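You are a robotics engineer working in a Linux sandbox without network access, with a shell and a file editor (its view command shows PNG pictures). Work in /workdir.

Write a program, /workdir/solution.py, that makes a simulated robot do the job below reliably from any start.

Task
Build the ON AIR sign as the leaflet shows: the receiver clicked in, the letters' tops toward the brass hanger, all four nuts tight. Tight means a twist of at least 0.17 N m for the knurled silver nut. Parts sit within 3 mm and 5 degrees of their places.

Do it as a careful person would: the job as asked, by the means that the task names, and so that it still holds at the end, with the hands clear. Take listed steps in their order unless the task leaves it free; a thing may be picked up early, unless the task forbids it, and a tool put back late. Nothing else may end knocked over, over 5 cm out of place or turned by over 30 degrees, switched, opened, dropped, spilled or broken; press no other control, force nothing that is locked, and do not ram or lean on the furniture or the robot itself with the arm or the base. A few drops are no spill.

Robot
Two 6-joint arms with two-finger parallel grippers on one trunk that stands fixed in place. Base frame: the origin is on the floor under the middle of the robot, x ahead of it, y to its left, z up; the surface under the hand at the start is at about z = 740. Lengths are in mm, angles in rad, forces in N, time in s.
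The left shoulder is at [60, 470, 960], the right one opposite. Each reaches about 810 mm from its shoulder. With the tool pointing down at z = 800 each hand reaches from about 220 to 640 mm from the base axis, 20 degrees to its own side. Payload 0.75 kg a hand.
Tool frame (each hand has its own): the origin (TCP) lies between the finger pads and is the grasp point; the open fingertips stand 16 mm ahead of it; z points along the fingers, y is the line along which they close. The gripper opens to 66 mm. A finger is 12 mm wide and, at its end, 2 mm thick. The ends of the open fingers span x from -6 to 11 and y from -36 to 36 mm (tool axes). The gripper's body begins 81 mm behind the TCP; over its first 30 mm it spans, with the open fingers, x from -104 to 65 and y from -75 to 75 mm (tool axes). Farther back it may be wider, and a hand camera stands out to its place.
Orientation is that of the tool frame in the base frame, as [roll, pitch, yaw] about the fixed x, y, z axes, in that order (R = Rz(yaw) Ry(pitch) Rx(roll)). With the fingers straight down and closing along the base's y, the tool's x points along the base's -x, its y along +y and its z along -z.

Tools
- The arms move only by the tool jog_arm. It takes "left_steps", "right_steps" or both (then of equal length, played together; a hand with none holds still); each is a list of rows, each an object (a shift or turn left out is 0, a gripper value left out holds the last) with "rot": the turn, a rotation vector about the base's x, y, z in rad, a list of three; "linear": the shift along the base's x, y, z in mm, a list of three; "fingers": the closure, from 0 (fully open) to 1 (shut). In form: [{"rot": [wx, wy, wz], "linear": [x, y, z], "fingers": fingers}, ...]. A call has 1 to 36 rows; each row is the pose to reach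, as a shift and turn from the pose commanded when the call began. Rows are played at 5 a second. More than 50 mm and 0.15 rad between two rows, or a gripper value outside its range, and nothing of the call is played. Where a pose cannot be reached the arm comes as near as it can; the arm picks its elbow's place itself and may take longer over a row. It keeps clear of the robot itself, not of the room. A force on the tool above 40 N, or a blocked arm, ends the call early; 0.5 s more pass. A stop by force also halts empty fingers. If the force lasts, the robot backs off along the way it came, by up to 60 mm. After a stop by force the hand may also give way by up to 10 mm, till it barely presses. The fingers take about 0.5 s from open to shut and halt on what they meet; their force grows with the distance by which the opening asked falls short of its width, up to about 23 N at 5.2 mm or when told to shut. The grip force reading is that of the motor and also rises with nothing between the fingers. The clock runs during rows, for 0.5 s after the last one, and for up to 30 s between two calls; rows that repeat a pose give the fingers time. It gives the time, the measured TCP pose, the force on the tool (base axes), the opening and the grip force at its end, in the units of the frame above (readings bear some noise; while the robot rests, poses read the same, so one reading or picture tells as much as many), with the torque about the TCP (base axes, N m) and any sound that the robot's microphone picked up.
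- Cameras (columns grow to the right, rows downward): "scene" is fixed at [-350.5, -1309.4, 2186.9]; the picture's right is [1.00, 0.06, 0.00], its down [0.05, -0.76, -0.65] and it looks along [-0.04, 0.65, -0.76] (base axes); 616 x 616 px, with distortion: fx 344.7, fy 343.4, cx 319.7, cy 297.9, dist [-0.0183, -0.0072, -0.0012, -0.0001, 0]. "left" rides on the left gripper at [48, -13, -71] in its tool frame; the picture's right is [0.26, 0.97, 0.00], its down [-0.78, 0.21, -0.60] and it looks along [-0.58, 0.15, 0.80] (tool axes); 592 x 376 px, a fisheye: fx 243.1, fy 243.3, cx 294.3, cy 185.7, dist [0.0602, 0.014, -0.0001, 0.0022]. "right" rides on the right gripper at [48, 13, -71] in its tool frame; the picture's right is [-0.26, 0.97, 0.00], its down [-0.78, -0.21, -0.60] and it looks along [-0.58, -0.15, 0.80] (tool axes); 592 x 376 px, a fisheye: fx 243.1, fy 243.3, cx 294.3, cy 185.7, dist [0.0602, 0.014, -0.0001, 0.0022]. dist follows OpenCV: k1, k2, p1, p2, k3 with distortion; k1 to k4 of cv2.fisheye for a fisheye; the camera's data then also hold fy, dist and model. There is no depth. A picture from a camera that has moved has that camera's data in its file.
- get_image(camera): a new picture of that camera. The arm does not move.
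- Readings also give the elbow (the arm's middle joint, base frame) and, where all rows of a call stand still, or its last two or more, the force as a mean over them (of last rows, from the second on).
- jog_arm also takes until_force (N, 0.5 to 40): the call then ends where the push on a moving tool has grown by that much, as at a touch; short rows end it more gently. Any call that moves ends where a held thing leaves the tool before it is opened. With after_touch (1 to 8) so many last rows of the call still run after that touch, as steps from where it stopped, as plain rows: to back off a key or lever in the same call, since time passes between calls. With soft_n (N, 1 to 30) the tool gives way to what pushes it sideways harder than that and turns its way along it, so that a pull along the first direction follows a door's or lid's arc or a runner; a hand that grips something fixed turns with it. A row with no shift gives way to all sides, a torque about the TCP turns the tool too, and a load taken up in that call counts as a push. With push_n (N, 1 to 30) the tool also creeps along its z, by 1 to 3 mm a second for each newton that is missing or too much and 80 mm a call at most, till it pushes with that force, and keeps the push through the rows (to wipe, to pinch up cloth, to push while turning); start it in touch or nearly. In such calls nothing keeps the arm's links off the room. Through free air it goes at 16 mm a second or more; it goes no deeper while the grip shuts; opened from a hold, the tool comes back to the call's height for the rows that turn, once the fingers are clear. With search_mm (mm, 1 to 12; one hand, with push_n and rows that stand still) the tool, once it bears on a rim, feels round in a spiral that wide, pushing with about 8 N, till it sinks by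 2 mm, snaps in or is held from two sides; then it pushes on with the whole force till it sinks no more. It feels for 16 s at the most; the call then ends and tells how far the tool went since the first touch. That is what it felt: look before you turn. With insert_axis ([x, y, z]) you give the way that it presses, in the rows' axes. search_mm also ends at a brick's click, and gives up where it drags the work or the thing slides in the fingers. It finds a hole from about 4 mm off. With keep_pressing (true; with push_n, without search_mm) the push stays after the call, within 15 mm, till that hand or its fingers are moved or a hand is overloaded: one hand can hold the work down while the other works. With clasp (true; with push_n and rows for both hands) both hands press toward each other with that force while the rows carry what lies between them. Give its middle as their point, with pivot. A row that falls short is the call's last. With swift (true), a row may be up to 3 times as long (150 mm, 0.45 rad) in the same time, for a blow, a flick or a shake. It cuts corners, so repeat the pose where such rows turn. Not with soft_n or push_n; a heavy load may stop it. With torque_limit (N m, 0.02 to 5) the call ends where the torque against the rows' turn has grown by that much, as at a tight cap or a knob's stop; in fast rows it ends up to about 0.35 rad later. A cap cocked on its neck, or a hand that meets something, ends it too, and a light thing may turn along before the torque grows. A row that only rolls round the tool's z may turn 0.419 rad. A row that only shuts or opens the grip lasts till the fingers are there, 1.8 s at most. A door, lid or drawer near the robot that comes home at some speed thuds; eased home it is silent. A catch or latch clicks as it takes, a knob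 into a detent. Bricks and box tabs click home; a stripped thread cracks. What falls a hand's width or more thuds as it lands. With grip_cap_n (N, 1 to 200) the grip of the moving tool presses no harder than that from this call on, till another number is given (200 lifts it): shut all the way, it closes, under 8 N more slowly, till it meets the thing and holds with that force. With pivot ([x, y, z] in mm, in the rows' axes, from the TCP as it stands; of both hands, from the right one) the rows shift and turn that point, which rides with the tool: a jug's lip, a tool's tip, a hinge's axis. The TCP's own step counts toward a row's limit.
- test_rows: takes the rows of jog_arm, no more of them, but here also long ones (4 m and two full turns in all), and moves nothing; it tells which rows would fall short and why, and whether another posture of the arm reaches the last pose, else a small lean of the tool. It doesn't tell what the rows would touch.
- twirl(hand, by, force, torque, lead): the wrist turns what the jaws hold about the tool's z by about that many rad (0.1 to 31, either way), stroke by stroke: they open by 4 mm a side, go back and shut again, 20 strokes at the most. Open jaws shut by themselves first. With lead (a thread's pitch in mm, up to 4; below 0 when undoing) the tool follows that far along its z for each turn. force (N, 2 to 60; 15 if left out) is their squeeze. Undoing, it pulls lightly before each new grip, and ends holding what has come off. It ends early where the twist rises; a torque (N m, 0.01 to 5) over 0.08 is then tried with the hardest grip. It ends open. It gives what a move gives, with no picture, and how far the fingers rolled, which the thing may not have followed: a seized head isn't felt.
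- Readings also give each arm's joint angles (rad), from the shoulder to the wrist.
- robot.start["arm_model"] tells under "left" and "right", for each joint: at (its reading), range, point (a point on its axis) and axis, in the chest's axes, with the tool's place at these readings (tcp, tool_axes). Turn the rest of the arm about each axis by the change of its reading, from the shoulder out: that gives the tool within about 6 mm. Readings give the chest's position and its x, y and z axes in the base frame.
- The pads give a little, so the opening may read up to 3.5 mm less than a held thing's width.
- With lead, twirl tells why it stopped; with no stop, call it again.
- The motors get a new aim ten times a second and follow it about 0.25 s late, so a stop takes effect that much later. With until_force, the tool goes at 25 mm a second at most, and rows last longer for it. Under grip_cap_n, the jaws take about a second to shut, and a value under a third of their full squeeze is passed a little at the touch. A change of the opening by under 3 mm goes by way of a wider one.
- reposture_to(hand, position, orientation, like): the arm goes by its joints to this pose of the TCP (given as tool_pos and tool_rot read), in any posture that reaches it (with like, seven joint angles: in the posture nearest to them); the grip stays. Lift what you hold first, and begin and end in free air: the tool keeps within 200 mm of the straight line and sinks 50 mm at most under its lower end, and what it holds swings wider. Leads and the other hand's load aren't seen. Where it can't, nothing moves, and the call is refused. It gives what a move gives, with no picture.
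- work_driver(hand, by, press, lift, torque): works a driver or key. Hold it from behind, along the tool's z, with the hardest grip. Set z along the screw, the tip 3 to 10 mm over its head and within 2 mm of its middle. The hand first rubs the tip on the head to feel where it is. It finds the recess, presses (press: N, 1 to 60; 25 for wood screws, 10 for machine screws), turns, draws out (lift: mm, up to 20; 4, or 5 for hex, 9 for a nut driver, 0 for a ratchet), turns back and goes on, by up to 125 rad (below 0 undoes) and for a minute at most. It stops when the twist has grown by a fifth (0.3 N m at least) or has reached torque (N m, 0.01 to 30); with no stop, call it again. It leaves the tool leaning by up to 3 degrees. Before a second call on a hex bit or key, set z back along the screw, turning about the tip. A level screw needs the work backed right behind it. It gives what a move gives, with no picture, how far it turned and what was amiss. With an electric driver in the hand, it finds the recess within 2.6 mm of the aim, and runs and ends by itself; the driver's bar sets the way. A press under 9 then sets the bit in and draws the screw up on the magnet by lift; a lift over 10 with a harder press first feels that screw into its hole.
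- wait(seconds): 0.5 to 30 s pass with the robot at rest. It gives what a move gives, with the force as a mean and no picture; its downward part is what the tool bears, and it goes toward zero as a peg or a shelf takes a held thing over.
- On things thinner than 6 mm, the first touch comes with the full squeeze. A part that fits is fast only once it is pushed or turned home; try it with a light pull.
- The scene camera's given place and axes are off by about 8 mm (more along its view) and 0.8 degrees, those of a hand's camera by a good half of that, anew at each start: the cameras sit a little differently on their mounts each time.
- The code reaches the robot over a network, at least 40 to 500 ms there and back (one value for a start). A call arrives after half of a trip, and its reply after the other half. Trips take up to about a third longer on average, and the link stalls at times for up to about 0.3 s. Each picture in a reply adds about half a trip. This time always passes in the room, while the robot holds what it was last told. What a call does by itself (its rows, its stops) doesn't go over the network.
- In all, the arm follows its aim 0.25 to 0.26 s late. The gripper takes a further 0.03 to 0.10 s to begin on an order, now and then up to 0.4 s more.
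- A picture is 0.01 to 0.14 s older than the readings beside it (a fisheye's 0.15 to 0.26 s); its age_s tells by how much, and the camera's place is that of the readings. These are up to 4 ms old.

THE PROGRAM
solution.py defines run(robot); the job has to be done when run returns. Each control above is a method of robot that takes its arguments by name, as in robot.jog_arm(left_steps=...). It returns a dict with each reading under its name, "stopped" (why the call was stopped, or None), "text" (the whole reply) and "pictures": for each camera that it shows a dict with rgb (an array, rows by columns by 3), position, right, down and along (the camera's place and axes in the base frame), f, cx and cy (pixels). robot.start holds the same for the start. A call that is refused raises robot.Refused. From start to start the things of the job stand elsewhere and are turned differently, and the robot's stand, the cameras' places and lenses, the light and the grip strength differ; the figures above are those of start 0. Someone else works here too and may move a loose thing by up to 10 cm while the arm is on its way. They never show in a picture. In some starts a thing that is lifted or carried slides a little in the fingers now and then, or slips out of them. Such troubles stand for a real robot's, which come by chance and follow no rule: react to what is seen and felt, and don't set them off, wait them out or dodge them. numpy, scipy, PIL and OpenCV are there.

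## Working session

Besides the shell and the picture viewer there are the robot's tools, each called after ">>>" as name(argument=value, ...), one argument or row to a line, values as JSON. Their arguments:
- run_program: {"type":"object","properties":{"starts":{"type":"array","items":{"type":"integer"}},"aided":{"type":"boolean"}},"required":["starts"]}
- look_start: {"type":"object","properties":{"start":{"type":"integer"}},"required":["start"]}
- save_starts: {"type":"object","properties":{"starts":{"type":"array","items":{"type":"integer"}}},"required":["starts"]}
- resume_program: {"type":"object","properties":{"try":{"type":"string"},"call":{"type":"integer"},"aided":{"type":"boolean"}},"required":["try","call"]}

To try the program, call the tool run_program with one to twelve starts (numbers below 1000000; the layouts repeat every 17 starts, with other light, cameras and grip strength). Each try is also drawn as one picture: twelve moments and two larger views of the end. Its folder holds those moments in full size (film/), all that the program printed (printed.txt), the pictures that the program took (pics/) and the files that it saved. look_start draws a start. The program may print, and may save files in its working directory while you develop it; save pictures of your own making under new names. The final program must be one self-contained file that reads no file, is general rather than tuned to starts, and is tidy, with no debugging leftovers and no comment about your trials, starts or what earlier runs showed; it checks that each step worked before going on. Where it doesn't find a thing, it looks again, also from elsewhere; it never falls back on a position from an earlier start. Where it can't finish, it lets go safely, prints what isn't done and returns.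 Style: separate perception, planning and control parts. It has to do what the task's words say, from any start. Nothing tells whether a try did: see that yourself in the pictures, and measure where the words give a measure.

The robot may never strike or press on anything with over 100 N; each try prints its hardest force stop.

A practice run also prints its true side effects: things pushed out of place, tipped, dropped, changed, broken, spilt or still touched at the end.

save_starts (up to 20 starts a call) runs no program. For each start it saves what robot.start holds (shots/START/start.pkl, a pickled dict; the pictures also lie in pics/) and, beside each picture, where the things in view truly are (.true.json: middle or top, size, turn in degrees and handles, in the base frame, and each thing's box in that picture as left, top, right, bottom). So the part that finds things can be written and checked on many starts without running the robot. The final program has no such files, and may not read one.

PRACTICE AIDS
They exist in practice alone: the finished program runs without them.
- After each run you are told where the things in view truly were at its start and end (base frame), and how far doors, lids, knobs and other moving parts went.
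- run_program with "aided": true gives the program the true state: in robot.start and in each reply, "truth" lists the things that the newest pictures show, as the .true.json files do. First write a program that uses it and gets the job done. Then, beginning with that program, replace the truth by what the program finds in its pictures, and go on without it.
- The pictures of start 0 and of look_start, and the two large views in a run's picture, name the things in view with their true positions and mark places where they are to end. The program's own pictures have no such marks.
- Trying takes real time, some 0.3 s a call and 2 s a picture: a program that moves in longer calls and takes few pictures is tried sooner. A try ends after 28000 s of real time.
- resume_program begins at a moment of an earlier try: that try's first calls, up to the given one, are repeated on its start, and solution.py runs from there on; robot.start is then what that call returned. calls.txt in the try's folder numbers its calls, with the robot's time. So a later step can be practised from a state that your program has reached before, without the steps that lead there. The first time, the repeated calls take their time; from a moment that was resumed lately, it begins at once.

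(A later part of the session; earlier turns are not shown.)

```bash
cd /workdir; wc -l src/*.py; cat build.sh; cat src/j_job.py
```

```text
   163 src/a_geometry.py
    74 src/b_kit.py
   370 src/c_edges.py
    75 src/d_calib.py
    86 src/dev.py
   267 src/e_find.py
   224 src/f_scene.py
   444 src/g_plan.py
   242 src/h_control.py
   219 src/i_handling.py
   335 src/j_job.py
  2499 total
#!/bin/bash
# ./build.sh ["RUN:CALL RUN:CALL .." [extra.py]] -> dev build with recorder (optionally with snapshots for resume_program, keyed by time)
cd /workdir; cat src/[a-z]_*.py src/dev.py > solution.py
if [ -n "$1" ]; then python - $1 <<'P'
import pickle,sys,zlib,base64,re
D={}
for a in sys.argv[1:]:
    run,call=a.split(':'); S=pickle.load(open(f'runs/{run}/snaps.pkl','rb'))
    t=[float(l.split()[-1]) for l in open(f'runs/{run}/trace.txt') if re.match(call+' (STEP|SETBACK)',l)][0]
    for k in (-1,0,1,2,3): D[round(t)+k]=S[int(call)]
open('solution.py','a').write('\nRESUME = %r\n'%base64.b64encode(zlib.compress(pickle.dumps(D,protocol=4))).decode())
P
fi
[ -n "$2" ] && cat $2 >> solution.py
python -c "import ast;ast.parse(open('solution.py').read())"; true
# =====================================================================================
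# The job
# =====================================================================================

class Builder(Handler):
    """Builds the sign in the leaflet's order, one checked step after another."""

    ORDER = [(kind, stud) for kind in ("receiver", "long", "frame", "short", "plate", "nut")
             for stud in (range(4) if kind in ROUND else [None])]
    MOST_FRUITLESS_STEPS = 20
    # Turning a nut: the opening between strokes, the middle of the fingertips along the tool's x,
    # and the heights over the board between which they are kept.
    NUT_OPENING, TIP_MIDDLE, TIP_HEIGHTS = 35.0, 3.5, (52.3, 58.0)
    # The turn that a nut runs freely, the least turn that makes it tight, the twist that it has to
    # withstand, and the wrist's own friction.
    FREE_RUN, TIGHT_RUN, TWIST, IDLE_TWIST = 35.6, 37.4, 0.17, 0.12

    def __init__(self, robot):
        super().__init__(robot)
        self.sited, self.searches = False, 0

    # ----- the board

    def slide_board(self, goal):
        grasp, arms = self.planner.board_grasp(self.calibration.board(), goal), self.arms
        if grasp is None:
            raise Trouble("the back board can't be taken hold of")
        hand = grasp.hand
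        trace("SLIDE", hand, goal[:3, 3], lean_of(grasp.grip), grasp.width)
        self.travel(hand, raised(self.calibration.board() @ grasp.grip, 40 if self.scene.has("plate") else 80), OPEN)
        arms.move(hand, raised(self.sight(hand, insist=True) @ grasp.grip, 22), opening=grasp.opening)
        hold = self.sight(hand, insist=True) @ grasp.grip
        arms.move(hand, hold, 8)
        arms.settle(hand, raised(hold, -0.5), Slack(1.5, 1.0, 0.02, 0.03), tries=3)
        board = self.sight(hand)
        self.close_on(grasp, "board")
        held = inverse(arms.tool(hand)) @ board
        try:
            for _ in range(3):
                if norm(step_between(arms.tool(hand) @ held, goal)[:2]) > 6:
                    arms.move(hand, goal @ inverse(held), 7)
        finally:
            self.calibration.set_board(arms.tool(hand) @ held, 6, 0.1)
        self.leave(hand)

    def bring_board(self):
        """Slides the board to where the arms reach all of it, after moving aside what lies in its way."""
        route = self.planner.route()
        if route is None:
            raise Trouble("no place was found for the back board")
        sweep = self.planner.sweep(route)
        for _ in range(12):
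            things = self.planner.in_the_way(sweep)
            if not things:
                for goal in route[1:]:
                    self.slide_board(goal)
                self.sited = True
                return
            if not any(self.shift(thing, sweep) for thing in things):
                break
            if self.scene.uncovered:
                self.look_again(self.scene.uncovered.pop())
        raise Trouble("the way for the back board can't be cleared")

    def leave(self, hand, room=8.0):
        """Lets go of the sign and sees where that has got to."""
        self.arms.relax(hand)
        self.withdraw(hand, room)
        self.arms.set_opening(hand, OPEN)
        self.sight(hand, insist=True)

    # ----- fitting

    def depths(self, hand, seat):
        """How deep the load is over its studs or in its socket, at each mouth, and how far it is to the side."""
        load, board = self.load[hand], self.sight(hand)
        off = carry(inverse(board) @ self.arms.tool(hand) @ load.pose, mouths(load.kind)) - carry(seat, mouths(load.kind))
        trace("depths", ENTRY[load.kind] - off[:, 2], "aside", (off @ (seat @ inverse(load.pose))[:3, :3])[:, :2].ravel(), "F", self.arms.reading[hand + "_wrist_force"])
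        return ENTRY[load.kind] - off[:, 2], norm(off[:, :2], axis=1).max()

    def aim(self, hand, seat):
        """Brings the load to 3 mm above its studs or socket, on the line that a dip will follow. Gives its height."""
        load, arms = self.load[hand], self.arms
        mouth = raised(seat, ENTRY[load.kind])
        slack = Slack(0.5, 1.5, 0.012, 0.03 if load.kind in ROUND else 0.01 if load.kind == "receiver" else 0.004)
        for _ in range(4):
            board = self.sight(hand)
            point = carry(load.pose, -HEIGHT[load.kind] * UP)
            goal = pose(-3 * arms.dip_line(hand, point)) @ board @ mouth @ inverse(load.pose)
            if arms.settle(hand, goal, slack, point, tries=3) == 0:
                break
        height = (arms.tool(hand) @ load.pose)[2, 3] - (board @ mouth)[2, 3]
        trace_aim(self, hand, board @ mouth, height, point, _)
        return height

    def introduce(self, hand, seat):
        """Gets the load started on its studs or in its socket; a nut only onto its stud's tip."""
        load, arms = self.load[hand], self.arms
        mouth = raised(seat, ENTRY[load.kind])
        self.travel(hand, self.calibration.board() @ raised(mouth, 20) @ inverse(load.pose))
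        for attempt in range(5):
            board = self.sight(hand, insist=True)
            if has_slid(load.kind, load.pose, load.grasp.grip):
                raise Trouble(f"the {NAMES[load.kind]} has slid in the fingers")
            arms.move(hand, board @ raised(mouth, 5) @ inverse(load.pose), 10)
            arms.dip(hand, self.aim(hand, seat) + 7, carry(load.pose, -HEIGHT[load.kind] * UP))
            depths, aside = self.depths(hand, seat)
            if load.kind == "nut":
                if aside < 1.4 + 0.4 * np.clip(depths[0], 0, 3) and depths[0] > -1.5:
                    return
            else:
                if depths.min() < 2.5:
                    arms.feel_in(hand, 3 + attempt // 2)
                    depths, aside = self.depths(hand, seat)
                if depths.min() > 2.5 and aside < 3:
                    return
            arms.rise(hand, max(depths.max(), 0) + 10, 6)
        raise Trouble(f"the {NAMES[load.kind]} would not go into its place")

    def lower(self, hand, seat):
        load = self.load[hand]
        for _ in range(3):
            short = load.overhang() if load.kind in ROUND else 0.0
            self.arms.move(hand, self.calibration.board() @ raised(seat, short - 1.5) @ inverse(load.pose), 6)
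            if self.depths(hand, seat)[0].min() > ENTRY[load.kind] - short - 4:
                return
        raise Trouble(f"the {NAMES[load.kind]} stuck on its way down")

    def start_nut(self, hand, seat, stud):
        """Turns the held nut onto its stud, and off again unless it runs true."""
        arms, room = self.arms, self.arms.roll_room(hand)[0]
        bound = arms.spin(hand, room, 0, 0.25, 0.15)
        depths, aside = self.depths(hand, seat)
        ahead, back = arms.roll_room(hand)
        if bound or aside > 2.8 or depths[0] > 5:
            arms.spin(hand, -min(room - ahead + 1, back), 0, 0.25, 0.3)
            raise Trouble("the nut did not take on its stud")
        self.scene.nut_turns[stud] = room - ahead

    def keep_height(self, hand):
        low, high = self.TIP_HEIGHTS
        for _ in range(2):
            tips = self.arms.tool(hand)[2, 3] - FINGERTIP - self.calibration.board()[2, 3]
            if not low <= tips <= high:
                self.arms.dip(hand, tips - (low + high) / 2, FINGERTIP * UP)

    def wind_back(self, hand, stud):
        """Opens the fingers and turns them back round the nut."""
        arms = self.arms
        arms.set_opening(hand, self.NUT_OPENING)
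        self.keep_height(hand)
        angle = self.planner.roll_window(hand, arms.tool(hand), stud)[1]
        if arms.spin(hand, -angle, self.NUT_OPENING, 0.4, 0.2, self.TIP_MIDDLE):
            raise Trouble("the open fingers met something")

    def stroke(self, hand, stud, angle, pace):
        """Grips the nut and turns it. Tells whether it withstood the twist."""
        arms, room = self.arms, self.arms.roll_room(hand)[0]
        angle = min(angle, self.planner.roll_window(hand, arms.tool(hand), stud)[0])
        stopped = arms.spin(hand, angle, 0, pace, self.TWIST, self.TIP_MIDDLE)
        if arms.gap(hand) < RADIUS["nut"]:
            raise Trouble("the fingers slipped off the nut")
        self.scene.nut_turns[stud] += room - arms.roll_room(hand)[0]
        trace("stroke", stud, pace, self.scene.nut_turns[stud], arms.tool(hand)[:3, 3], arms.gap(hand), arms.twist(hand))
        return stopped or arms.twist(hand) > self.IDLE_TWIST + self.TWIST

    def tighten(self, hand, stud):
        """Runs a nut down, then turns it slowly till it withstands the twist; twice over if that comes early."""
        turns, withstood = self.scene.nut_turns, False
        for _ in range(32):
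            self.wind_back(hand, stud)
            again, free = withstood, self.FREE_RUN - turns[stud]
            if free > 0.4 and not again:
                withstood = self.stroke(hand, stud, free, 0.4)
                continue
            withstood = self.stroke(hand, stud, 3.6, 0.11)
            if withstood and (again or turns[stud] > self.TIGHT_RUN):
                return
        raise Trouble("the nut would not get tight")

    def click_in(self, hand):
        for force in (14, 19):
            if not self.arms.clicked:
                self.arms.press(hand, force)
        if not self.arms.clicked:
            raise Trouble("the receiver did not click")

    def fasten(self, hand, kind, stud):
        """Clicks the receiver in, or tightens a nut and then turns it on as far as the grip allows; and lets go."""
        if kind == "receiver":
            self.click_in(hand)
        elif kind == "nut":
            self.tighten(hand, stud)
        self.scene.fastened.add((kind, stud))
        if kind == "nut":
            self.arms.spin(hand, 0.55, 0, 0.06, along=self.TIP_MIDDLE)
            trace("push", stud, self.arms.twist(hand), self.arms.gap(hand), self.arms.reading[hand + "_finger_force"])
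        self.leave(hand, 20.0 if kind == "receiver" else 8.0)

    def fit(self, thing, grasp, stud=None):
        hand, kind = grasp.hand, thing.kind
        self.take(thing, grasp)
        seat = self.planner.seat_for(hand, self.load[hand], stud)
        if seat is None:
            raise Trouble(f"the place of the {NAMES[kind]} is out of reach")
        trace("FIT", kind, stud, hand, self.planner.distance(hand, carry(self.calibration.board(), seat[:3, 3])))
        self.introduce(hand, seat)
        if kind == "nut":
            self.start_nut(hand, seat, stud)
        elif kind != "receiver":
            self.lower(hand, seat)
        self.load[hand] = None
        self.scene.fitted.add((kind, stud))
        if kind == "nut":
            self.leave(hand)
        else:
            self.fasten(hand, kind, stud)

    def return_to(self, kind, stud):
        """Comes back to a part that is in its place but not yet fast: round a nut, or on top of the receiver."""
        arms = self.arms
        hand, tool = self.planner.reach_for(kind, stud, -7.5 if kind == "nut" else 0.0, self.TIP_MIDDLE)
        if tool is None:
            raise Trouble(f"the {NAMES[kind]} is out of reach")
        trace("RETURN", kind, stud, hand)
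        self.travel(hand, self.calibration.board() @ raised(tool, 45), OPEN)
        arms.move(hand, self.sight(hand, insist=True) @ raised(tool, 18), 10, self.NUT_OPENING + 3 if kind == "nut" else 0)
        point = np.array([self.TIP_MIDDLE, 0, FINGERTIP])
        for _ in range(2):
            above = pose(-16 * arms.dip_line(hand, point)) @ self.sight(hand) @ tool
            if arms.settle(hand, above, Slack(0.8, 1.5, 0.012, 0.1), point, tries=3) == 0:
                break
        arms.dip(hand, 16 + arms.tool(hand)[2, 3] - above[2, 3], point)
        if kind == "nut":
            self.keep_height(hand)
            arms.set_opening(hand, 0)
            if arms.gap(hand) < RADIUS["nut"]:
                self.scene.fitted.discard((kind, stud))
                self.scene.unsure.append(arms.tool(hand)[:2, 3])
                raise Trouble("the nut was no longer on its stud")
        self.fasten(hand, kind, stud)

    # ----- the order of things

    def search(self, kind):
        """For want of a thing to take: looks where a panel lay, moves what hinders or hides it, or looks all over."""
        scene = self.scene
        if scene.uncovered:
            return self.look_again(scene.uncovered.pop())
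        for part in scene.loose(kind):
            if any(self.shift(thing, disc_mask(part.xy, 90)) for thing in self.planner.hindrances(part)):
                return
        self.searches += 1
        plate = scene.panels.get("plate")
        if kind not in PANELS and plate and not scene.loose(kind) and self.searches in (1, 3) \
                and self.shift(plate, hull_mask(corners(plate.pose, PANEL))):
            return
        take_stock(scene, self.look_over_table(), self.calibration)
        if not scene.loose(kind) and kind not in scene.panels:
            scene.misses.clear()
            raise Trouble(f"no {NAMES[kind]} was found")

    def fit_panel(self, kind):
        panel = self.scene.panels.get(kind)
        grasp = panel and self.planner.panel_grasp(panel)
        if grasp:
            self.fit(panel, grasp)
        elif panel is None:
            self.search(kind)
        elif not self.shift(panel):
            raise Trouble(f"the {NAMES[kind]} is out of reach")

    def fit_part(self, kind, studs):
        choice = self.planner.next_part(kind, studs)
        if choice is not None:
            self.fit(*choice)
        elif not any(self.shift(part, taker=self.planner.hands_for(kind, studs[0])[0]) for part in self.scene.loose(kind)):
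            self.search(kind)

    def undone(self):
        return [entry for entry in self.ORDER if entry not in self.scene.fastened]

    def advance(self):
        """Takes the next step."""
        if not self.arms.clicked and not self.scene.has("plate"):
            self.scene.fastened.discard(("receiver", None))
        kind = self.undone()[0][0]
        studs = [stud for other, stud in self.undone() if other == kind]
        slack = [stud for stud in studs if self.scene.has(kind, stud)]
        trace("STEP", kind, studs, "t", float(self.arms.reading["t"]))
        if self.scene.bare is None:
            self.survey()
        elif not self.planner.board_in_reach(575 if self.sited else 535):
            self.bring_board()
        elif slack:
            self.return_to(kind, slack[0])
        elif kind in PANELS:
            self.fit_panel(kind)
        else:
            self.fit_part(kind, studs)

    def build(self):
        fewest, fruitless, shaken = len(self.ORDER), 0, False
        while self.undone() and fruitless < self.MOST_FRUITLESS_STEPS:
            try:
                if shaken:
                    self.recover()
                    shaken = False
                self.advance()
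            except Trouble as trouble:
                print("Setback:", trouble)
                trace("SETBACK", trouble, "t", float(self.arms.reading["t"]))
                shaken = True
            fruitless += 1
            if len(self.undone()) < fewest:
                fewest, fruitless, self.searches = len(self.undone()), 0, 0

    def stand_clear(self):
        """Lets go of everything and takes the hands away."""
        for _ in range(3):
            try:
                self.free_hands()
                for hand in HANDS:
                    self.park(hand)
                return
            except Trouble as trouble:
                print("Setback:", trouble)


def run(robot):
    builder = Builder(robot)
    builder.build()
    builder.stand_clear()
    left = [NAMES[kind] for kind, _ in builder.undone()]
    print("Not done: " + ", ".join(left) if left else "The sign is built.")
```

```bash
cd /workdir; cat src/i_handling.py
```

```text
@dataclass(eq=False)
class Load(Thing):
    """A held thing: its pose in the tool's axes, how it was taken, and from where."""
    grasp: Grasp = None
    source: np.ndarray = None

    def overhang(self):
        """How far the fingertips stand below the thing's underside."""
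        tips = [(x, side * self.grasp.width / 2, FINGERTIP) for x in (-1, 9) for side in (-1, 1)]
        return max(0.0, -HEIGHT[self.kind] - carry(inverse(self.pose), tips)[:, 2].min())


class Handler:
    """Gets about, looks, takes things and puts them down."""

    # The left hand's views of the table as (x, y, z, yaw, lean, opening); the right hand's are their mirror image.
    SURVEY = [(280, 400, 930, 0, -0.15, 66), (290, 230, 930, 0, -0.1, 66), (290, 60, 930, 0, -0.1, 66),
              (400, 40, 920, -0.9, 0, 66), (380, 100, 900, -0.2, 0.1, 33), (470, 70, 920, -0.5, 0.3, 66),
              (540, 230, 930, -0.2, 0.3, 66), (480, 230, 930, -1.4, 0.1, 66), (530, 400, 930, 0, 0.1, 66),
              (410, 400, 930, 0, 0, 66)]
    SIDE = {"left": 1, "right": -1}
    CLEAR_HEIGHT = 850.0

    def __init__(self, robot):
        self.calibration, self.scene = Calibration(), Scene()
        self.arms = Arms(robot, self.calibration)
        self.planner = Planner(self.calibration, self.scene)
        self.load = {hand: None for hand in HANDS}
        self.survey_shifts = itertools.cycle((0, 25, -15, 45))

    # ----- getting about and looking

    def travel(self, hand, goal, opening=None):
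        other = HANDS[hand == "left"]
        if self.SIDE[other] * self.arms.tool(other)[1, 3] < 330 and self.SIDE[hand] * goal[1, 3] < 330:
            self.park(other)
        load = self.load[hand]
        points = gripper_points(round(max(self.arms.gap(hand), opening or 0)))
        points = points if load is None else np.vstack([points, load_points(load)])
        path = self.planner.path(hand, self.arms.tool(hand), goal, points, self.planner.relief())
        if path is None:
            raise Trouble("a pose was out of reach")
        self.arms.follow(hand, path, 22.0 if load and load.kind in PANELS else 36.0, opening)

    def park(self, hand):
        self.travel(hand, tool_pose([280, 400 * self.SIDE[hand], 930], 0, -0.15), None if self.load[hand] else OPEN)

    def look_at(self, xy, turn):
        hand, tool = self.planner.viewpoint(xy, turn)
        self.travel(hand, tool, OPEN)
        return self.arms.look(hand)

    def look_again(self, xy):
        take_stock(self.scene, [self.look_at(xy, turn) for turn in (-0.8, 0.8)], self.calibration)

    def look_over_table(self):
        """Pictures of the whole table, each time from other places."""
        views, shift = [], next(self.survey_shifts)
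        for hand, side in self.SIDE.items():
            for x, y, z, yaw, lean, opening in self.SURVEY:
                self.travel(hand, tool_pose([x - abs(shift), side * (y + shift), z], side * yaw, lean), opening)
                views.append(self.arms.look(hand))
        return views

    def survey(self):
        """Calibrates the cameras and the arms, and finds out what lies where."""
        for hand in HANDS:
            self.park(hand)
        views = self.look_over_table()
        for hand in HANDS:
            own = [view for view in views if view.hand == hand]
            self.calibration.mount[hand] = fit_mount(own, self.arms.nominal_mount[hand])[0]
        views = [self.arms.prepare(view) for view in views]
        if not all(calibrate_on_board(views, self.calibration).values()):
            raise Trouble("the back board wasn't found")
        take_stock(self.scene, views, self.calibration)

    def sight(self, hand, insist=False):
        """The board as the hand's camera sees it now; the hand's load is measured in the same picture."""
        view = self.arms.look(hand)
        if self.load[hand]:
            self.check_load(hand, view)
        board = track_board(view, self.calibration, self.scene, self.load[hand])
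        if board is None and insist:
            raise Trouble("the back board was no longer in its place")
        return self.calibration.board() if board is None else board

    def find_board(self):
        xy = self.calibration.board()[:2, 3]
        view = self.look_at(xy, 0.0)
        if track_board(view, self.calibration, self.scene) is None:
            views = [view] + [self.look_at(xy, turn) for turn in (-0.8, 0.8)]
            if not find_board_again(views, self.calibration, self.scene) \
                    and not find_board_again(self.look_over_table(), self.calibration, self.scene):
                raise Trouble("the back board wasn't found")

    # ----- taking and putting down

    def refit(self, hand, thing, span):
        """Corrects a thing's pose by a new picture. Tells whether the thing was seen."""
        view = self.arms.look(hand)
        camera = self.calibration.camera(view)
        if thing.kind in PANELS:
            fit = refit_panel(view, camera, thing.kind, thing.pose, span)
            found = fit and fit.pose
        else:
            found = refit_part(view, camera, thing, span)
        if found is not None:
            thing.pose = found
        return found is not None

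    def grips(self, grasp):
        return grasp.width - 4.5 < self.arms.gap(grasp.hand) < grasp.width + 1.5

    def close_on(self, grasp, kind):
        self.arms.set_opening(grasp.hand, 0)
        trace("grip", kind, self.arms.gap(grasp.hand), grasp.width)
        if not self.grips(grasp):
            raise Trouble(f"the fingers missed the {NAMES[kind]}")

    def take(self, thing, grasp):
        hand, arms = grasp.hand, self.arms
        trace("TAKE", thing.kind, hand, thing.xy, "lean", lean_of(grasp.grip), "cost", float(grasp.cost))
        try:
            self.travel(hand, raised(thing.pose @ grasp.grip, 70), OPEN)
            self.refit(hand, thing, 12)
            arms.move(hand, raised(thing.pose @ grasp.grip, max(HEIGHT[thing.kind], 14) + 10), opening=grasp.opening)
            if not self.refit(hand, thing, 6):
                raise Trouble(f"the {NAMES[thing.kind]} was no longer in its place")
            arms.move(hand, thing.pose @ grasp.grip, 8)
            for _ in range(2):
                self.refit(hand, thing, 3)
                slack = Slack(0.7 if thing.kind == "nut" else 1.2, 1.2, 0.02, 0.03)
                if arms.settle(hand, thing.pose @ grasp.grip, slack, tries=2) == 0:
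                    break
            self.close_on(grasp, thing.kind)
        except Trouble:
            self.scene.doubt(thing)
            raise
        self.load[hand] = Load(thing.kind, gripped(thing, arms.tool(hand), grasp.grip), grasp=grasp, source=thing.pose)
        self.scene.remove(thing)
        if thing.kind in PANELS:
            self.scene.uncovered.append(thing.xy)
        arms.rise(hand, 40, 10)
        self.check_load(hand, arms.look(hand))

    def holds(self, hand):
        return self.arms.gap(hand) > self.load[hand].grasp.width - 4.5

    def check_load(self, hand, view):
        """Measures where the load sits between the fingers."""
        load = self.load[hand]
        if not self.holds(hand):
            raise Trouble(f"the {NAMES[load.kind]} slipped out of the fingers")
        held = measure_held(view, self.calibration.mount[hand], load.kind, load.pose)
        if held is not None:
            load.pose = held

    def put_down(self, hand, place):
        arms, load = self.arms, self.load[hand]
        self.travel(hand, raised(place, 25) @ inverse(load.pose))
        self.check_load(hand, arms.look(hand))
        low = raised(place, load.overhang())
        arms.move(hand, raised(low, 3) @ inverse(load.pose), 8)
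        arms.dip(hand, (arms.tool(hand) @ load.pose)[2, 3] - low[2, 3] + 3, carry(load.pose, -HEIGHT[load.kind] * UP))
        now = arms.tool(hand) @ load.pose
        trace("put", now[:3, 3] - place[:3, 3], np.degrees(lean_of(now)), load.overhang())
        if now[2, 3] > low[2, 3] + 5:
            raise Trouble(f"the {NAMES[load.kind]} met something as it was put down")
        thing = Thing(load.kind, level_pose(now[:2, 3], place[2, 3], yaw_of(now)))
        arms.set_opening(hand, load.grasp.opening)
        self.load[hand] = None
        self.scene.add(thing)
        arms.rise(hand, 40)
        if not self.refit(hand, thing, 8):
            self.scene.remove(thing)
            self.scene.unsure.append(thing.xy)
            raise Trouble(f"the {NAMES[thing.kind]} didn't stay where it was put")

    def shift(self, thing, keep_free=None, taker=None):
        """Puts a thing somewhere handier, outside `keep_free`. Tells whether there was a way to."""
        if thing.kind in PANELS:
            plan = self.planner.panel_aside(thing, keep_free)
        else:
            plan = self.planner.transfer(thing, taker or self.planner.taker(thing), keep_free)
        if plan is not None:
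            grasp, place = plan
            self.take(thing, grasp)
            self.put_down(grasp.hand, place)
        return plan is not None

    def withdraw(self, hand, room=8.0):
        """Lifts a hand straight up out of the work, with its load or else with the fingers opened by `room`."""
        arms, load = self.arms, self.load[hand]
        if load and not self.holds(hand):
            self.scene.unsure.append(arms.tool(hand)[:2, 3])
            self.load[hand] = load = None
        if not load and arms.gap(hand) < OPEN - 4:
            arms.set_opening(hand, arms.gap(hand) + room)
        height = min(self.CLEAR_HEIGHT - arms.tool(hand)[2, 3], 80)
        if height > 3:
            arms.rise(hand, height, 8 if load else 12)

    def free_hands(self):
        for hand in HANDS:
            self.withdraw(hand)
            if self.load[hand]:
                self.put_down(hand, self.load[hand].source)

    def recover(self):
        """After a setback: empties the hands and looks again at all that may have changed."""
        self.scene.mishaps += [(hand, self.arms.tool(hand)) for hand in HANDS if self.arms.tool(hand)[2, 3] < 880]
        self.free_hands()
        if self.scene.bare is not None:
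            self.find_board()
        while self.scene.unsure:
            self.look_again(self.scene.unsure.pop())
```

```bash
cd /workdir; cat src/h_control.py; cat src/b_kit.py
```

```text
# =====================================================================================
# Control
# =====================================================================================

class Trouble(Exception):
    """A step did not work out."""


@dataclass
class Slack:
    """How far a tool may be from its goal."""
    shift: float
    height: float
    lean: float
    yaw: float


class Arms:
    """Moves the arms in true poses, making up for their calibrated errors and their joints' friction."""

    # How far each joint gives way to a load, in rad for each N m.
    GIVE = np.array([0.012, 0.0045, 0.0033, 0.014, 0.008, 0.0])
    SHOULDER = np.eye(6)[1]

    def __init__(self, robot, calibration):
        self.robot, self.calibration = robot, calibration
        self.q, self.reading, self.clicked, self._blind = {}, None, False, {}
        # What the readings don't tell: how far the joints trail their commands, and which way each tool
        # is commanded to point (with the number of readings that this rests on).
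        self.lag = {hand: np.zeros(6) for hand in HANDS}
        self.axis = {hand: (-UP, 5) for hand in HANDS}
        self._read(robot.start)
        self.nominal_mount = {hand: inverse(calibration.kinematics[hand].forward(self.q[hand]))
                              @ self._camera_pose(robot.start["pictures"][hand]) for hand in HANDS}
        calibration.mount = dict(self.nominal_mount)

    @staticmethod
    def _camera_pose(picture):
        axes = Rotation.from_matrix(np.c_[picture["right"], picture["down"], picture["along"]]).as_matrix()
        return pose(picture["position"], axes)

    def _read(self, reply):
        self.reading = reply
        for sound in re.findall("snap|pop", str(reply.get("heard"))):
            self.clicked = sound == "snap"
        for hand in HANDS:
            axes = Rotation.from_euler("xyz", reply[hand + "_tool_rot"]).as_matrix()
            q = self.calibration.kinematics[hand].backward(pose(reply[hand + "_tool_pos"], axes))
            self.q[hand] = np.delete(reply[hand + "_joint angles"], 2) if q is None else q
        return reply

    def tool(self, hand):
        return self.calibration.tool(hand, self.q[hand])

    def gap(self, hand):
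        return self.reading[hand + "_finger_gap"]

    def look(self, hand):
        picture = self.robot.get_image(camera=hand)["pictures"][hand]
        q = self.calibration.kinematics[hand].backward(self._camera_pose(picture) @ inverse(self.nominal_mount[hand]))
        self.q[hand] = self.q[hand] if q is None else q
        image = cv2.GaussianBlur(np.asarray(picture["rgb"], np.float32), (0, 0), 0.7)
        return self.prepare(View(hand, self.q[hand], self.gap(hand), Lens(picture), image))

    def prepare(self, view):
        mount = self.calibration.mount[view.hand]
        key = (round(view.gap), mount.tobytes())
        if key not in self._blind:
            self._blind[key] = view.lens.blind(mount, view.gap)
        view.blind = self._blind[key]
        view.wood = table_colour(view, self.calibration.camera(view))
        return view

    def _sag(self, hand, q):
        """How far the joints' commands lie from their readings by gravity, and by friction on top of that."""
        kinematics = self.calibration.kinematics[hand]
        reach = norm((carry(kinematics.forward(q), -kinematics.HAND * UP) - kinematics.shoulder)[:2]) / 500
        return (np.array([0.0, 0.005 - 0.0256 * reach, -0.013, -0.001, 0.004, 0.005]),
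                np.array([0.0035, 0.0139 * reach - 0.001, 0.0075, 0.0025, 0.0025, 0.0048]))

    def _commanded(self, hand, q, lag=0.0):
        return self.calibration.kinematics[hand].forward(q + self._sag(hand, q)[0] + lag)

    def _felt_lag(self, hand):
        """How far the joints trail their commands, going by the load on the motors."""
        load = np.r_[np.divide(self.reading[hand + "_wrist_force"], 1000), self.reading[hand + "_moment"]]
        return -self.GIVE * (load @ self.calibration.kinematics[hand].slopes(self.q[hand], np.zeros(3)))

    def _jog(self, hand, rows, opening=None, **options):
        """Plays rows. Tells whether they ended early as one of the options asks; any other early end is a trouble."""
        if opening is not None:
            rows = [dict(row, fingers=float(np.clip(1 - opening / OPEN, 0, 1))) for row in rows]
        before, lag, (axis, count) = self.q[hand], self.lag[hand], self.axis[hand]
        try:
            reply = self._read(self.robot.jog_arm(**{hand + "_steps": rows}, **options))
        except self.robot.Refused as refusal:
            raise Trouble(f"a move was refused: {refusal}") from refusal
        q, stop, short = self.q[hand], reply["stopped"], "out of reach" in reply["text"]
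        if stop or short or "push_n" in options:
            self.lag[hand] = np.zeros(6) if stop else self._felt_lag(hand)
            self.axis[hand] = self._commanded(hand, q, self.lag[hand])[:3, 2], 1
        else:
            left = lag + before - q
            self.lag[hand] = np.r_[left[:3], np.clip(left, np.minimum(lag, 0), np.maximum(lag, 0))[3:]]
            axis = count * rot(rows[-1].get("rot", np.zeros(3))) @ axis + self._commanded(hand, q)[:3, 2]
            self.axis[hand] = axis / norm(axis), count + 1
        trace_jog(self, hand, options, reply)
        if short:
            raise Trouble(f"the {hand} arm fell short of a pose")
        if stop and "push_n" not in options and not ("torque_limit" in options and "torque grew" in stop):
            raise Trouble(f"the {hand} arm {stop.split(';')[0].split(' (the')[0]}")
        return bool(stop)

    def _play(self, hand, aims, opening, trust):
        """Aims the joints at these readings, a row each. `trust`: the share of a miss that is taken for lag."""
        origin = self._commanded(hand, self.q[hand], self.lag[hand])
        commands = [self._commanded(hand, q) for q in aims]
        first = step_between(origin, commands[0])
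        if norm(first[:3]) > 40 or norm(first[3:]) > 0.12:
            commands.insert(0, blend(origin, commands[0], 0.5))
        self._jog(hand, [{"linear": (command[:3, 3] - origin[:3, 3]).tolist(),
                          "rot": rotvec(command[:3, :3] @ origin[:3, :3].T).tolist()} for command in commands], opening)
        self.lag[hand] = trust * np.clip(aims[-1] - self.q[hand], -0.06, 0.06)

    def _through(self, hand, targets, opening=None, trust=0.5):
        """Leads each joint by its friction while it moves, and leaves it unloaded at the end."""
        aims, previous, lead = [], self.q[hand], np.zeros(6)
        for q in targets:
            moving = np.abs(q - previous) > 0.0007
            lead = np.where(moving, np.sign(q - previous), lead)
            previous = np.where(moving, q, previous)
            aims.append(q + lead * self._sag(hand, q)[1])
        aims += [aims[-1], aims[-1], targets[-1]]
        while aims:
            count = 30 if len(aims) > 35 else 35
            batch, aims = aims[:count], aims[count:]
            self._play(hand, batch, opening, 1.0 if aims else trust)

    def follow(self, hand, path, pace, opening=None):
        """Moves along these tool poses, `pace` mm a row at the most."""
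        lengths = [max(norm(step[:3]), norm(step[3:]) * 320, 1e-6) for step in map(step_between, path, path[1:])]
        marks = np.r_[0, np.cumsum(lengths)]
        count = int(np.ceil(marks[-1] / pace))
        strides = np.r_[0.35, 0.8, np.ones(count - 2), 0.8, 0.35, 0.1] if count > 2 else np.ones(count)
        targets = []
        for mark in np.cumsum(strides) / strides.sum() * marks[-1]:
            i = min(np.searchsorted(marks, mark) - 1, len(lengths) - 1)
            targets.append(self.calibration.joints(hand, blend(path[i], path[i + 1], (mark - marks[i]) / lengths[i])))
        if any(q is None for q in targets):
            raise Trouble("a pose was out of reach")
        self._through(hand, targets, opening)
        trace("moved", hand, path[-1][:3, 3], "by", float(marks[-1]), "miss", self.tool(hand)[:3, 3] - path[-1][:3, 3], np.degrees(step_between(path[-1], self.tool(hand))[3:]))

    def move(self, hand, goal, pace=20.0, opening=None):
        self.follow(hand, [self.tool(hand), goal], pace, opening)

    def rise(self, hand, height, pace=12.0):
        self.move(hand, raised(self.tool(hand), height), pace)

    def _corrections(self, hand, goal, point, slack):
        """The joint changes that bring a point on the tool to its place; joints that are near enough rest."""
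        q, aim = self.q[hand], self.calibration.joints(hand, goal)
        if aim is None:
            raise Trouble("a pose was out of reach")
        slopes = self.calibration.kinematics[hand].slopes(q, point)[[0, 1, 2, 5]]
        change = np.where(np.abs(aim - q) > slack.lean, aim - q, 0.0)
        free = [0, 1, 2, 5]
        change[free] = 0
        miss = np.r_[carry(goal, point) - carry(self.tool(hand), point), rotvec(goal[:3, :3] @ self.tool(hand)[:3, :3].T)[2]]
        change[free] = np.linalg.solve(slopes[:, free], miss - slopes @ change)
        if abs(change[5]) < slack.yaw:
            change[5] = 0
            change[:3] = np.linalg.solve(slopes[:3, :3], miss[:3] - slopes[:3, 3:] @ change[3:])
        dip = slopes[:3, 1] / norm(slopes[:3, 1])
        if abs(change[0]) * norm(slopes[:3, 0]) < slack.shift:
            change[0] = 0
        if abs(change[2]) * norm(np.cross(slopes[:3, 2], dip)) < slack.shift:
            change[2] = 0
        change[1] = (miss[2] - np.delete(slopes[2] * change, 1).sum()) / slopes[2, 1]
        if abs(change[1] * slopes[2, 1]) < slack.height:
            change[1] = 0
        return change

    def settle(self, hand, goal, slack, point=(0, 0, 0), tries=6):
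        """Nudges the joints one by one till the tool is there. Gives the number of nudges."""
        for nudges in range(tries):
            change, before = self._corrections(hand, goal, point, slack), self.q[hand]
            if not change.any():
                return nudges
            self._through(hand, [before + change * share for share in (0.6, 1.0)])
            trace("nudge", 1000 * change, 1000 * (self.q[hand] - before), carry(self.tool(hand), point) - carry(goal, point))
        return tries

    def dip_line(self, hand, point):
        """The way that a point on the tool goes for each mm that the shoulder alone lowers it."""
        slope = self.calibration.kinematics[hand].slopes(self.q[hand], point)[:3, 1]
        return slope / -slope[2]

    def dip(self, hand, depth, point):
        """Lowers the tool by the shoulder joint alone, which keeps it to its line within a fraction of a mm."""
        slope = self.calibration.kinematics[hand].slopes(self.q[hand], point)[2, 1]
        change = -depth / slope * self.SHOULDER
        self._through(hand, [self.q[hand] + share * change for share in np.linspace(0.1, 1, 5)], trust=1.0)

    def relax(self, hand):
        """Stops pushing on what the tool touches."""
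        self.lag[hand] = self._felt_lag(hand)
        self._through(hand, [self.q[hand]])

    def set_opening(self, hand, opening):
        self._jog(hand, [{}] * 3, opening)

    def press(self, hand, force):
        """Presses along the fingers with this force."""
        self._jog(hand, [{}] * 8, push_n=force)

    def feel_in(self, hand, width):
        """Presses down and feels round for the hole."""
        self._jog(hand, [{}] * 3, push_n=9, search_mm=width, insert_axis=[0, 0, -1])

    def roll_room(self, hand):
        return self.calibration.kinematics[hand].roll_room(self.q[hand])

    def twist(self, hand):
        """The torque on the wrist against a clockwise turn, its own friction included."""
        axis = self.calibration.kinematics[hand].forward(self.q[hand])[:3, 2]
        return -float(axis @ self.reading[hand + "_moment"])

    def spin(self, hand, angle, opening, pace, limit=None, along=0.0):
        """Sets the opening, then turns the tool clockwise by its wrist alone, about the point `along` between the
        fingertips. Tells whether it met the twist `limit`."""
        kinematics = self.calibration.kinematics[hand]
        wrist = -kinematics.HAND * self.axis[hand][0]
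        axis = kinematics.forward(self.q[hand])[:3, 0] * along + FINGERTIP * self.axis[hand][0] - wrist
        turns = np.outer(wrapped(np.r_[0, np.linspace(0, angle, int(abs(angle) / pace) + 2)]), axis / norm(axis))
        rows = [{"rot": turn.tolist(), "linear": (wrist - rot(turn) @ wrist).tolist()} for turn in turns]
        stopped = self._jog(hand, rows, opening, **({"torque_limit": limit} if limit else {}))
        friction = self._sag(hand, self.q[hand])[1] * self.SHOULDER
        self.lag[hand] = np.clip(self.lag[hand], -friction, friction)
        return stopped


# =====================================================================================
# The kit. A thing's own frame has its origin in the middle of its top face; the board's
# +y points to the hanger, the plate's +y to the tops of the letters.
# =====================================================================================

TABLE = 740.0
# The robot's stand: no table lies nearer than its front, and the arms don't go under its top.
STAND_FRONT, STAND_TOP = 178.0, 826.0
PANEL = (100.0, 75.0)
HANGER = (14.0, 12.0), (0.0, 87.0)
WINDOW = (72.0, 47.0)
SHEET = 5.0
STUDS = np.array([[84.0, 59.0], [-84.0, 59.0], [-84.0, -59.0], [84.0, -59.0]])
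STUD_RADIUS, STUD_HEIGHT = 3.0, 55.0
SOCKET_AT, SOCKET_OUTER, SOCKET_INNER, SOCKET_HEIGHT = (0.0, -18.0), (25.6, 15.6), (22.8, 12.8), 6.0
RECEIVER = (22.0, 12.0)
HEIGHT = {"board": 14.0, "receiver": 17.0, "long": 25.0, "short": 14.0, "nut": 14.0, "frame": SHEET, "plate": SHEET}
RADIUS = {"long": 9.5, "short": 9.3, "nut": 12.5, "receiver": 25.0}
FACE_RADIUS = {"long": 9.55, "short": 9.3, "nut": 11.6}
BORE = {"long": 3.4, "short": 3.4, "frame": 3.5}
ROUND, PANELS = ("long", "short", "nut"), ("frame", "plate")
NAMES = {"board": "back board", "receiver": "receiver", "long": "long silver spacer", "frame": "gold frame",
         "short": "short black spacer", "plate": "lettered plate", "nut": "knurled nut"}
# The height of each part's top face over the board's, once it is in its place.
SEAT = {"receiver": 17.0, "long": 25.0, "frame": 30.0, "short": 44.0, "plate": 49.0, "nut": 63.0}
# How far each part goes down from meeting the studs' tips, or the socket's rim, to its place.
ENTRY = {kind: (SOCKET_HEIGHT if kind == "receiver" else STUD_HEIGHT) - SEAT[kind] + HEIGHT[kind] for kind in SEAT}

# The wooden H that the frame or the plate comes on: its bars' half sizes and middles.
REST_BARS = [((7, 80), (55, 0)), ((7, 80), (-55, 0)), ((55, 7), (0, 0))]
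REST_HEIGHT = 14.0

LETTER_RADIUS, LETTER_AXIS, LETTER_FOOT = 2.85, 10.0, 1.7
LETTER_STROKES = [(-42.9, 22.9, -42.9, 42.0), (-10.9, 22.9, -10.9, 42.0), (-35.3, 50.0, -17.3, 50.0),
                  (11.0, 4.9, 11.0, 53.0), (43.1, 4.9, 43.1, 53.0), (18.6, 48.9, 35.6, 8.8),
                  (-59.6, -51.8, -44.2, -7.4), (-22.1, -52.4, -37.3, -8.1), (-48.3, -38.8, -31.3, -38.8),
                  (0.0, -52.1, 0.0, -5.1), (24.0, -52.1, 24.0, -5.1), (28.8, -7.9, 41.8, -7.9),
                  (28.8, -30.0, 41.8, -29.6), (40.3, -36.6, 53.1, -51.9)]
LETTER_BOWS = [(-26.9, 24.7, 16.6, 200, 340), (42.0, -18.9, 10.7, -80, 80)]

# The fingers in tool axes, as (x, distance outward from half the opening, z).
FINGERTIP = 16.35
FINGER_HULLS = [
    [(-1.1, 0, 16.3), (9, 0, 16.3), (-0.5, 2, 16.3), (9, 2, 16.3), (-26.5, 7.3, -54), (20, 5.8, -40),
     (20, 27, -40), (-20, 27, -50), (20, 7.6, -58), (-24, 7.8, -59)],
    [(19, 5.8, -38), (19, 27, -38), (25, 6.5, -45), (25, 28, -45), (28.5, 7, -53), (28.5, 29, -53),
     (26, 8, -61), (26, 30, -61), (10, 7, -55), (10, 28, -55)],
    [(-26, 7.3, -55), (23, 7.5, -58), (23, 31, -58), (-26, 30, -55), (-20, 8, -70), (23, 8, -72),
     (23, 32, -72), (-20, 30, -70)]]
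BODY_BOX, CAMERA_BOX = ((-104, -75, -111), (65, 75, -81)), ((28, -36, -85), (66, 36, -62))
OPEN = 66.0


def mouths(kind):
    """The points on a part's underside at which it meets the studs or the socket."""
    places = STUDS if kind in PANELS else np.zeros((1, 2))
    return np.c_[places, np.full(len(places), -HEIGHT[kind])]


def letter_spine(pitch):
    """Points along the middle of the letters, and the direction of the stroke at each."""
    points, along = [], []
    for stroke in LETTER_STROKES:
        a, b = np.array(stroke[:2]), np.array(stroke[2:])
        count = int(norm(b - a) / pitch)
        points.append(a + (np.arange(count)[:, None] + 0.5) / count * (b - a))
        along.append(np.tile((b - a) / norm(b - a), (count, 1)))
    for x, y, radius, first, last in LETTER_BOWS:
        angle = np.radians(np.linspace(first, last, int(35 / pitch)))
        points.append(np.c_[x + radius * np.cos(angle), y + radius * np.sin(angle)])
        along.append(np.c_[-np.sin(angle), np.cos(angle)])
    return np.vstack(points), np.vstack(along)
```

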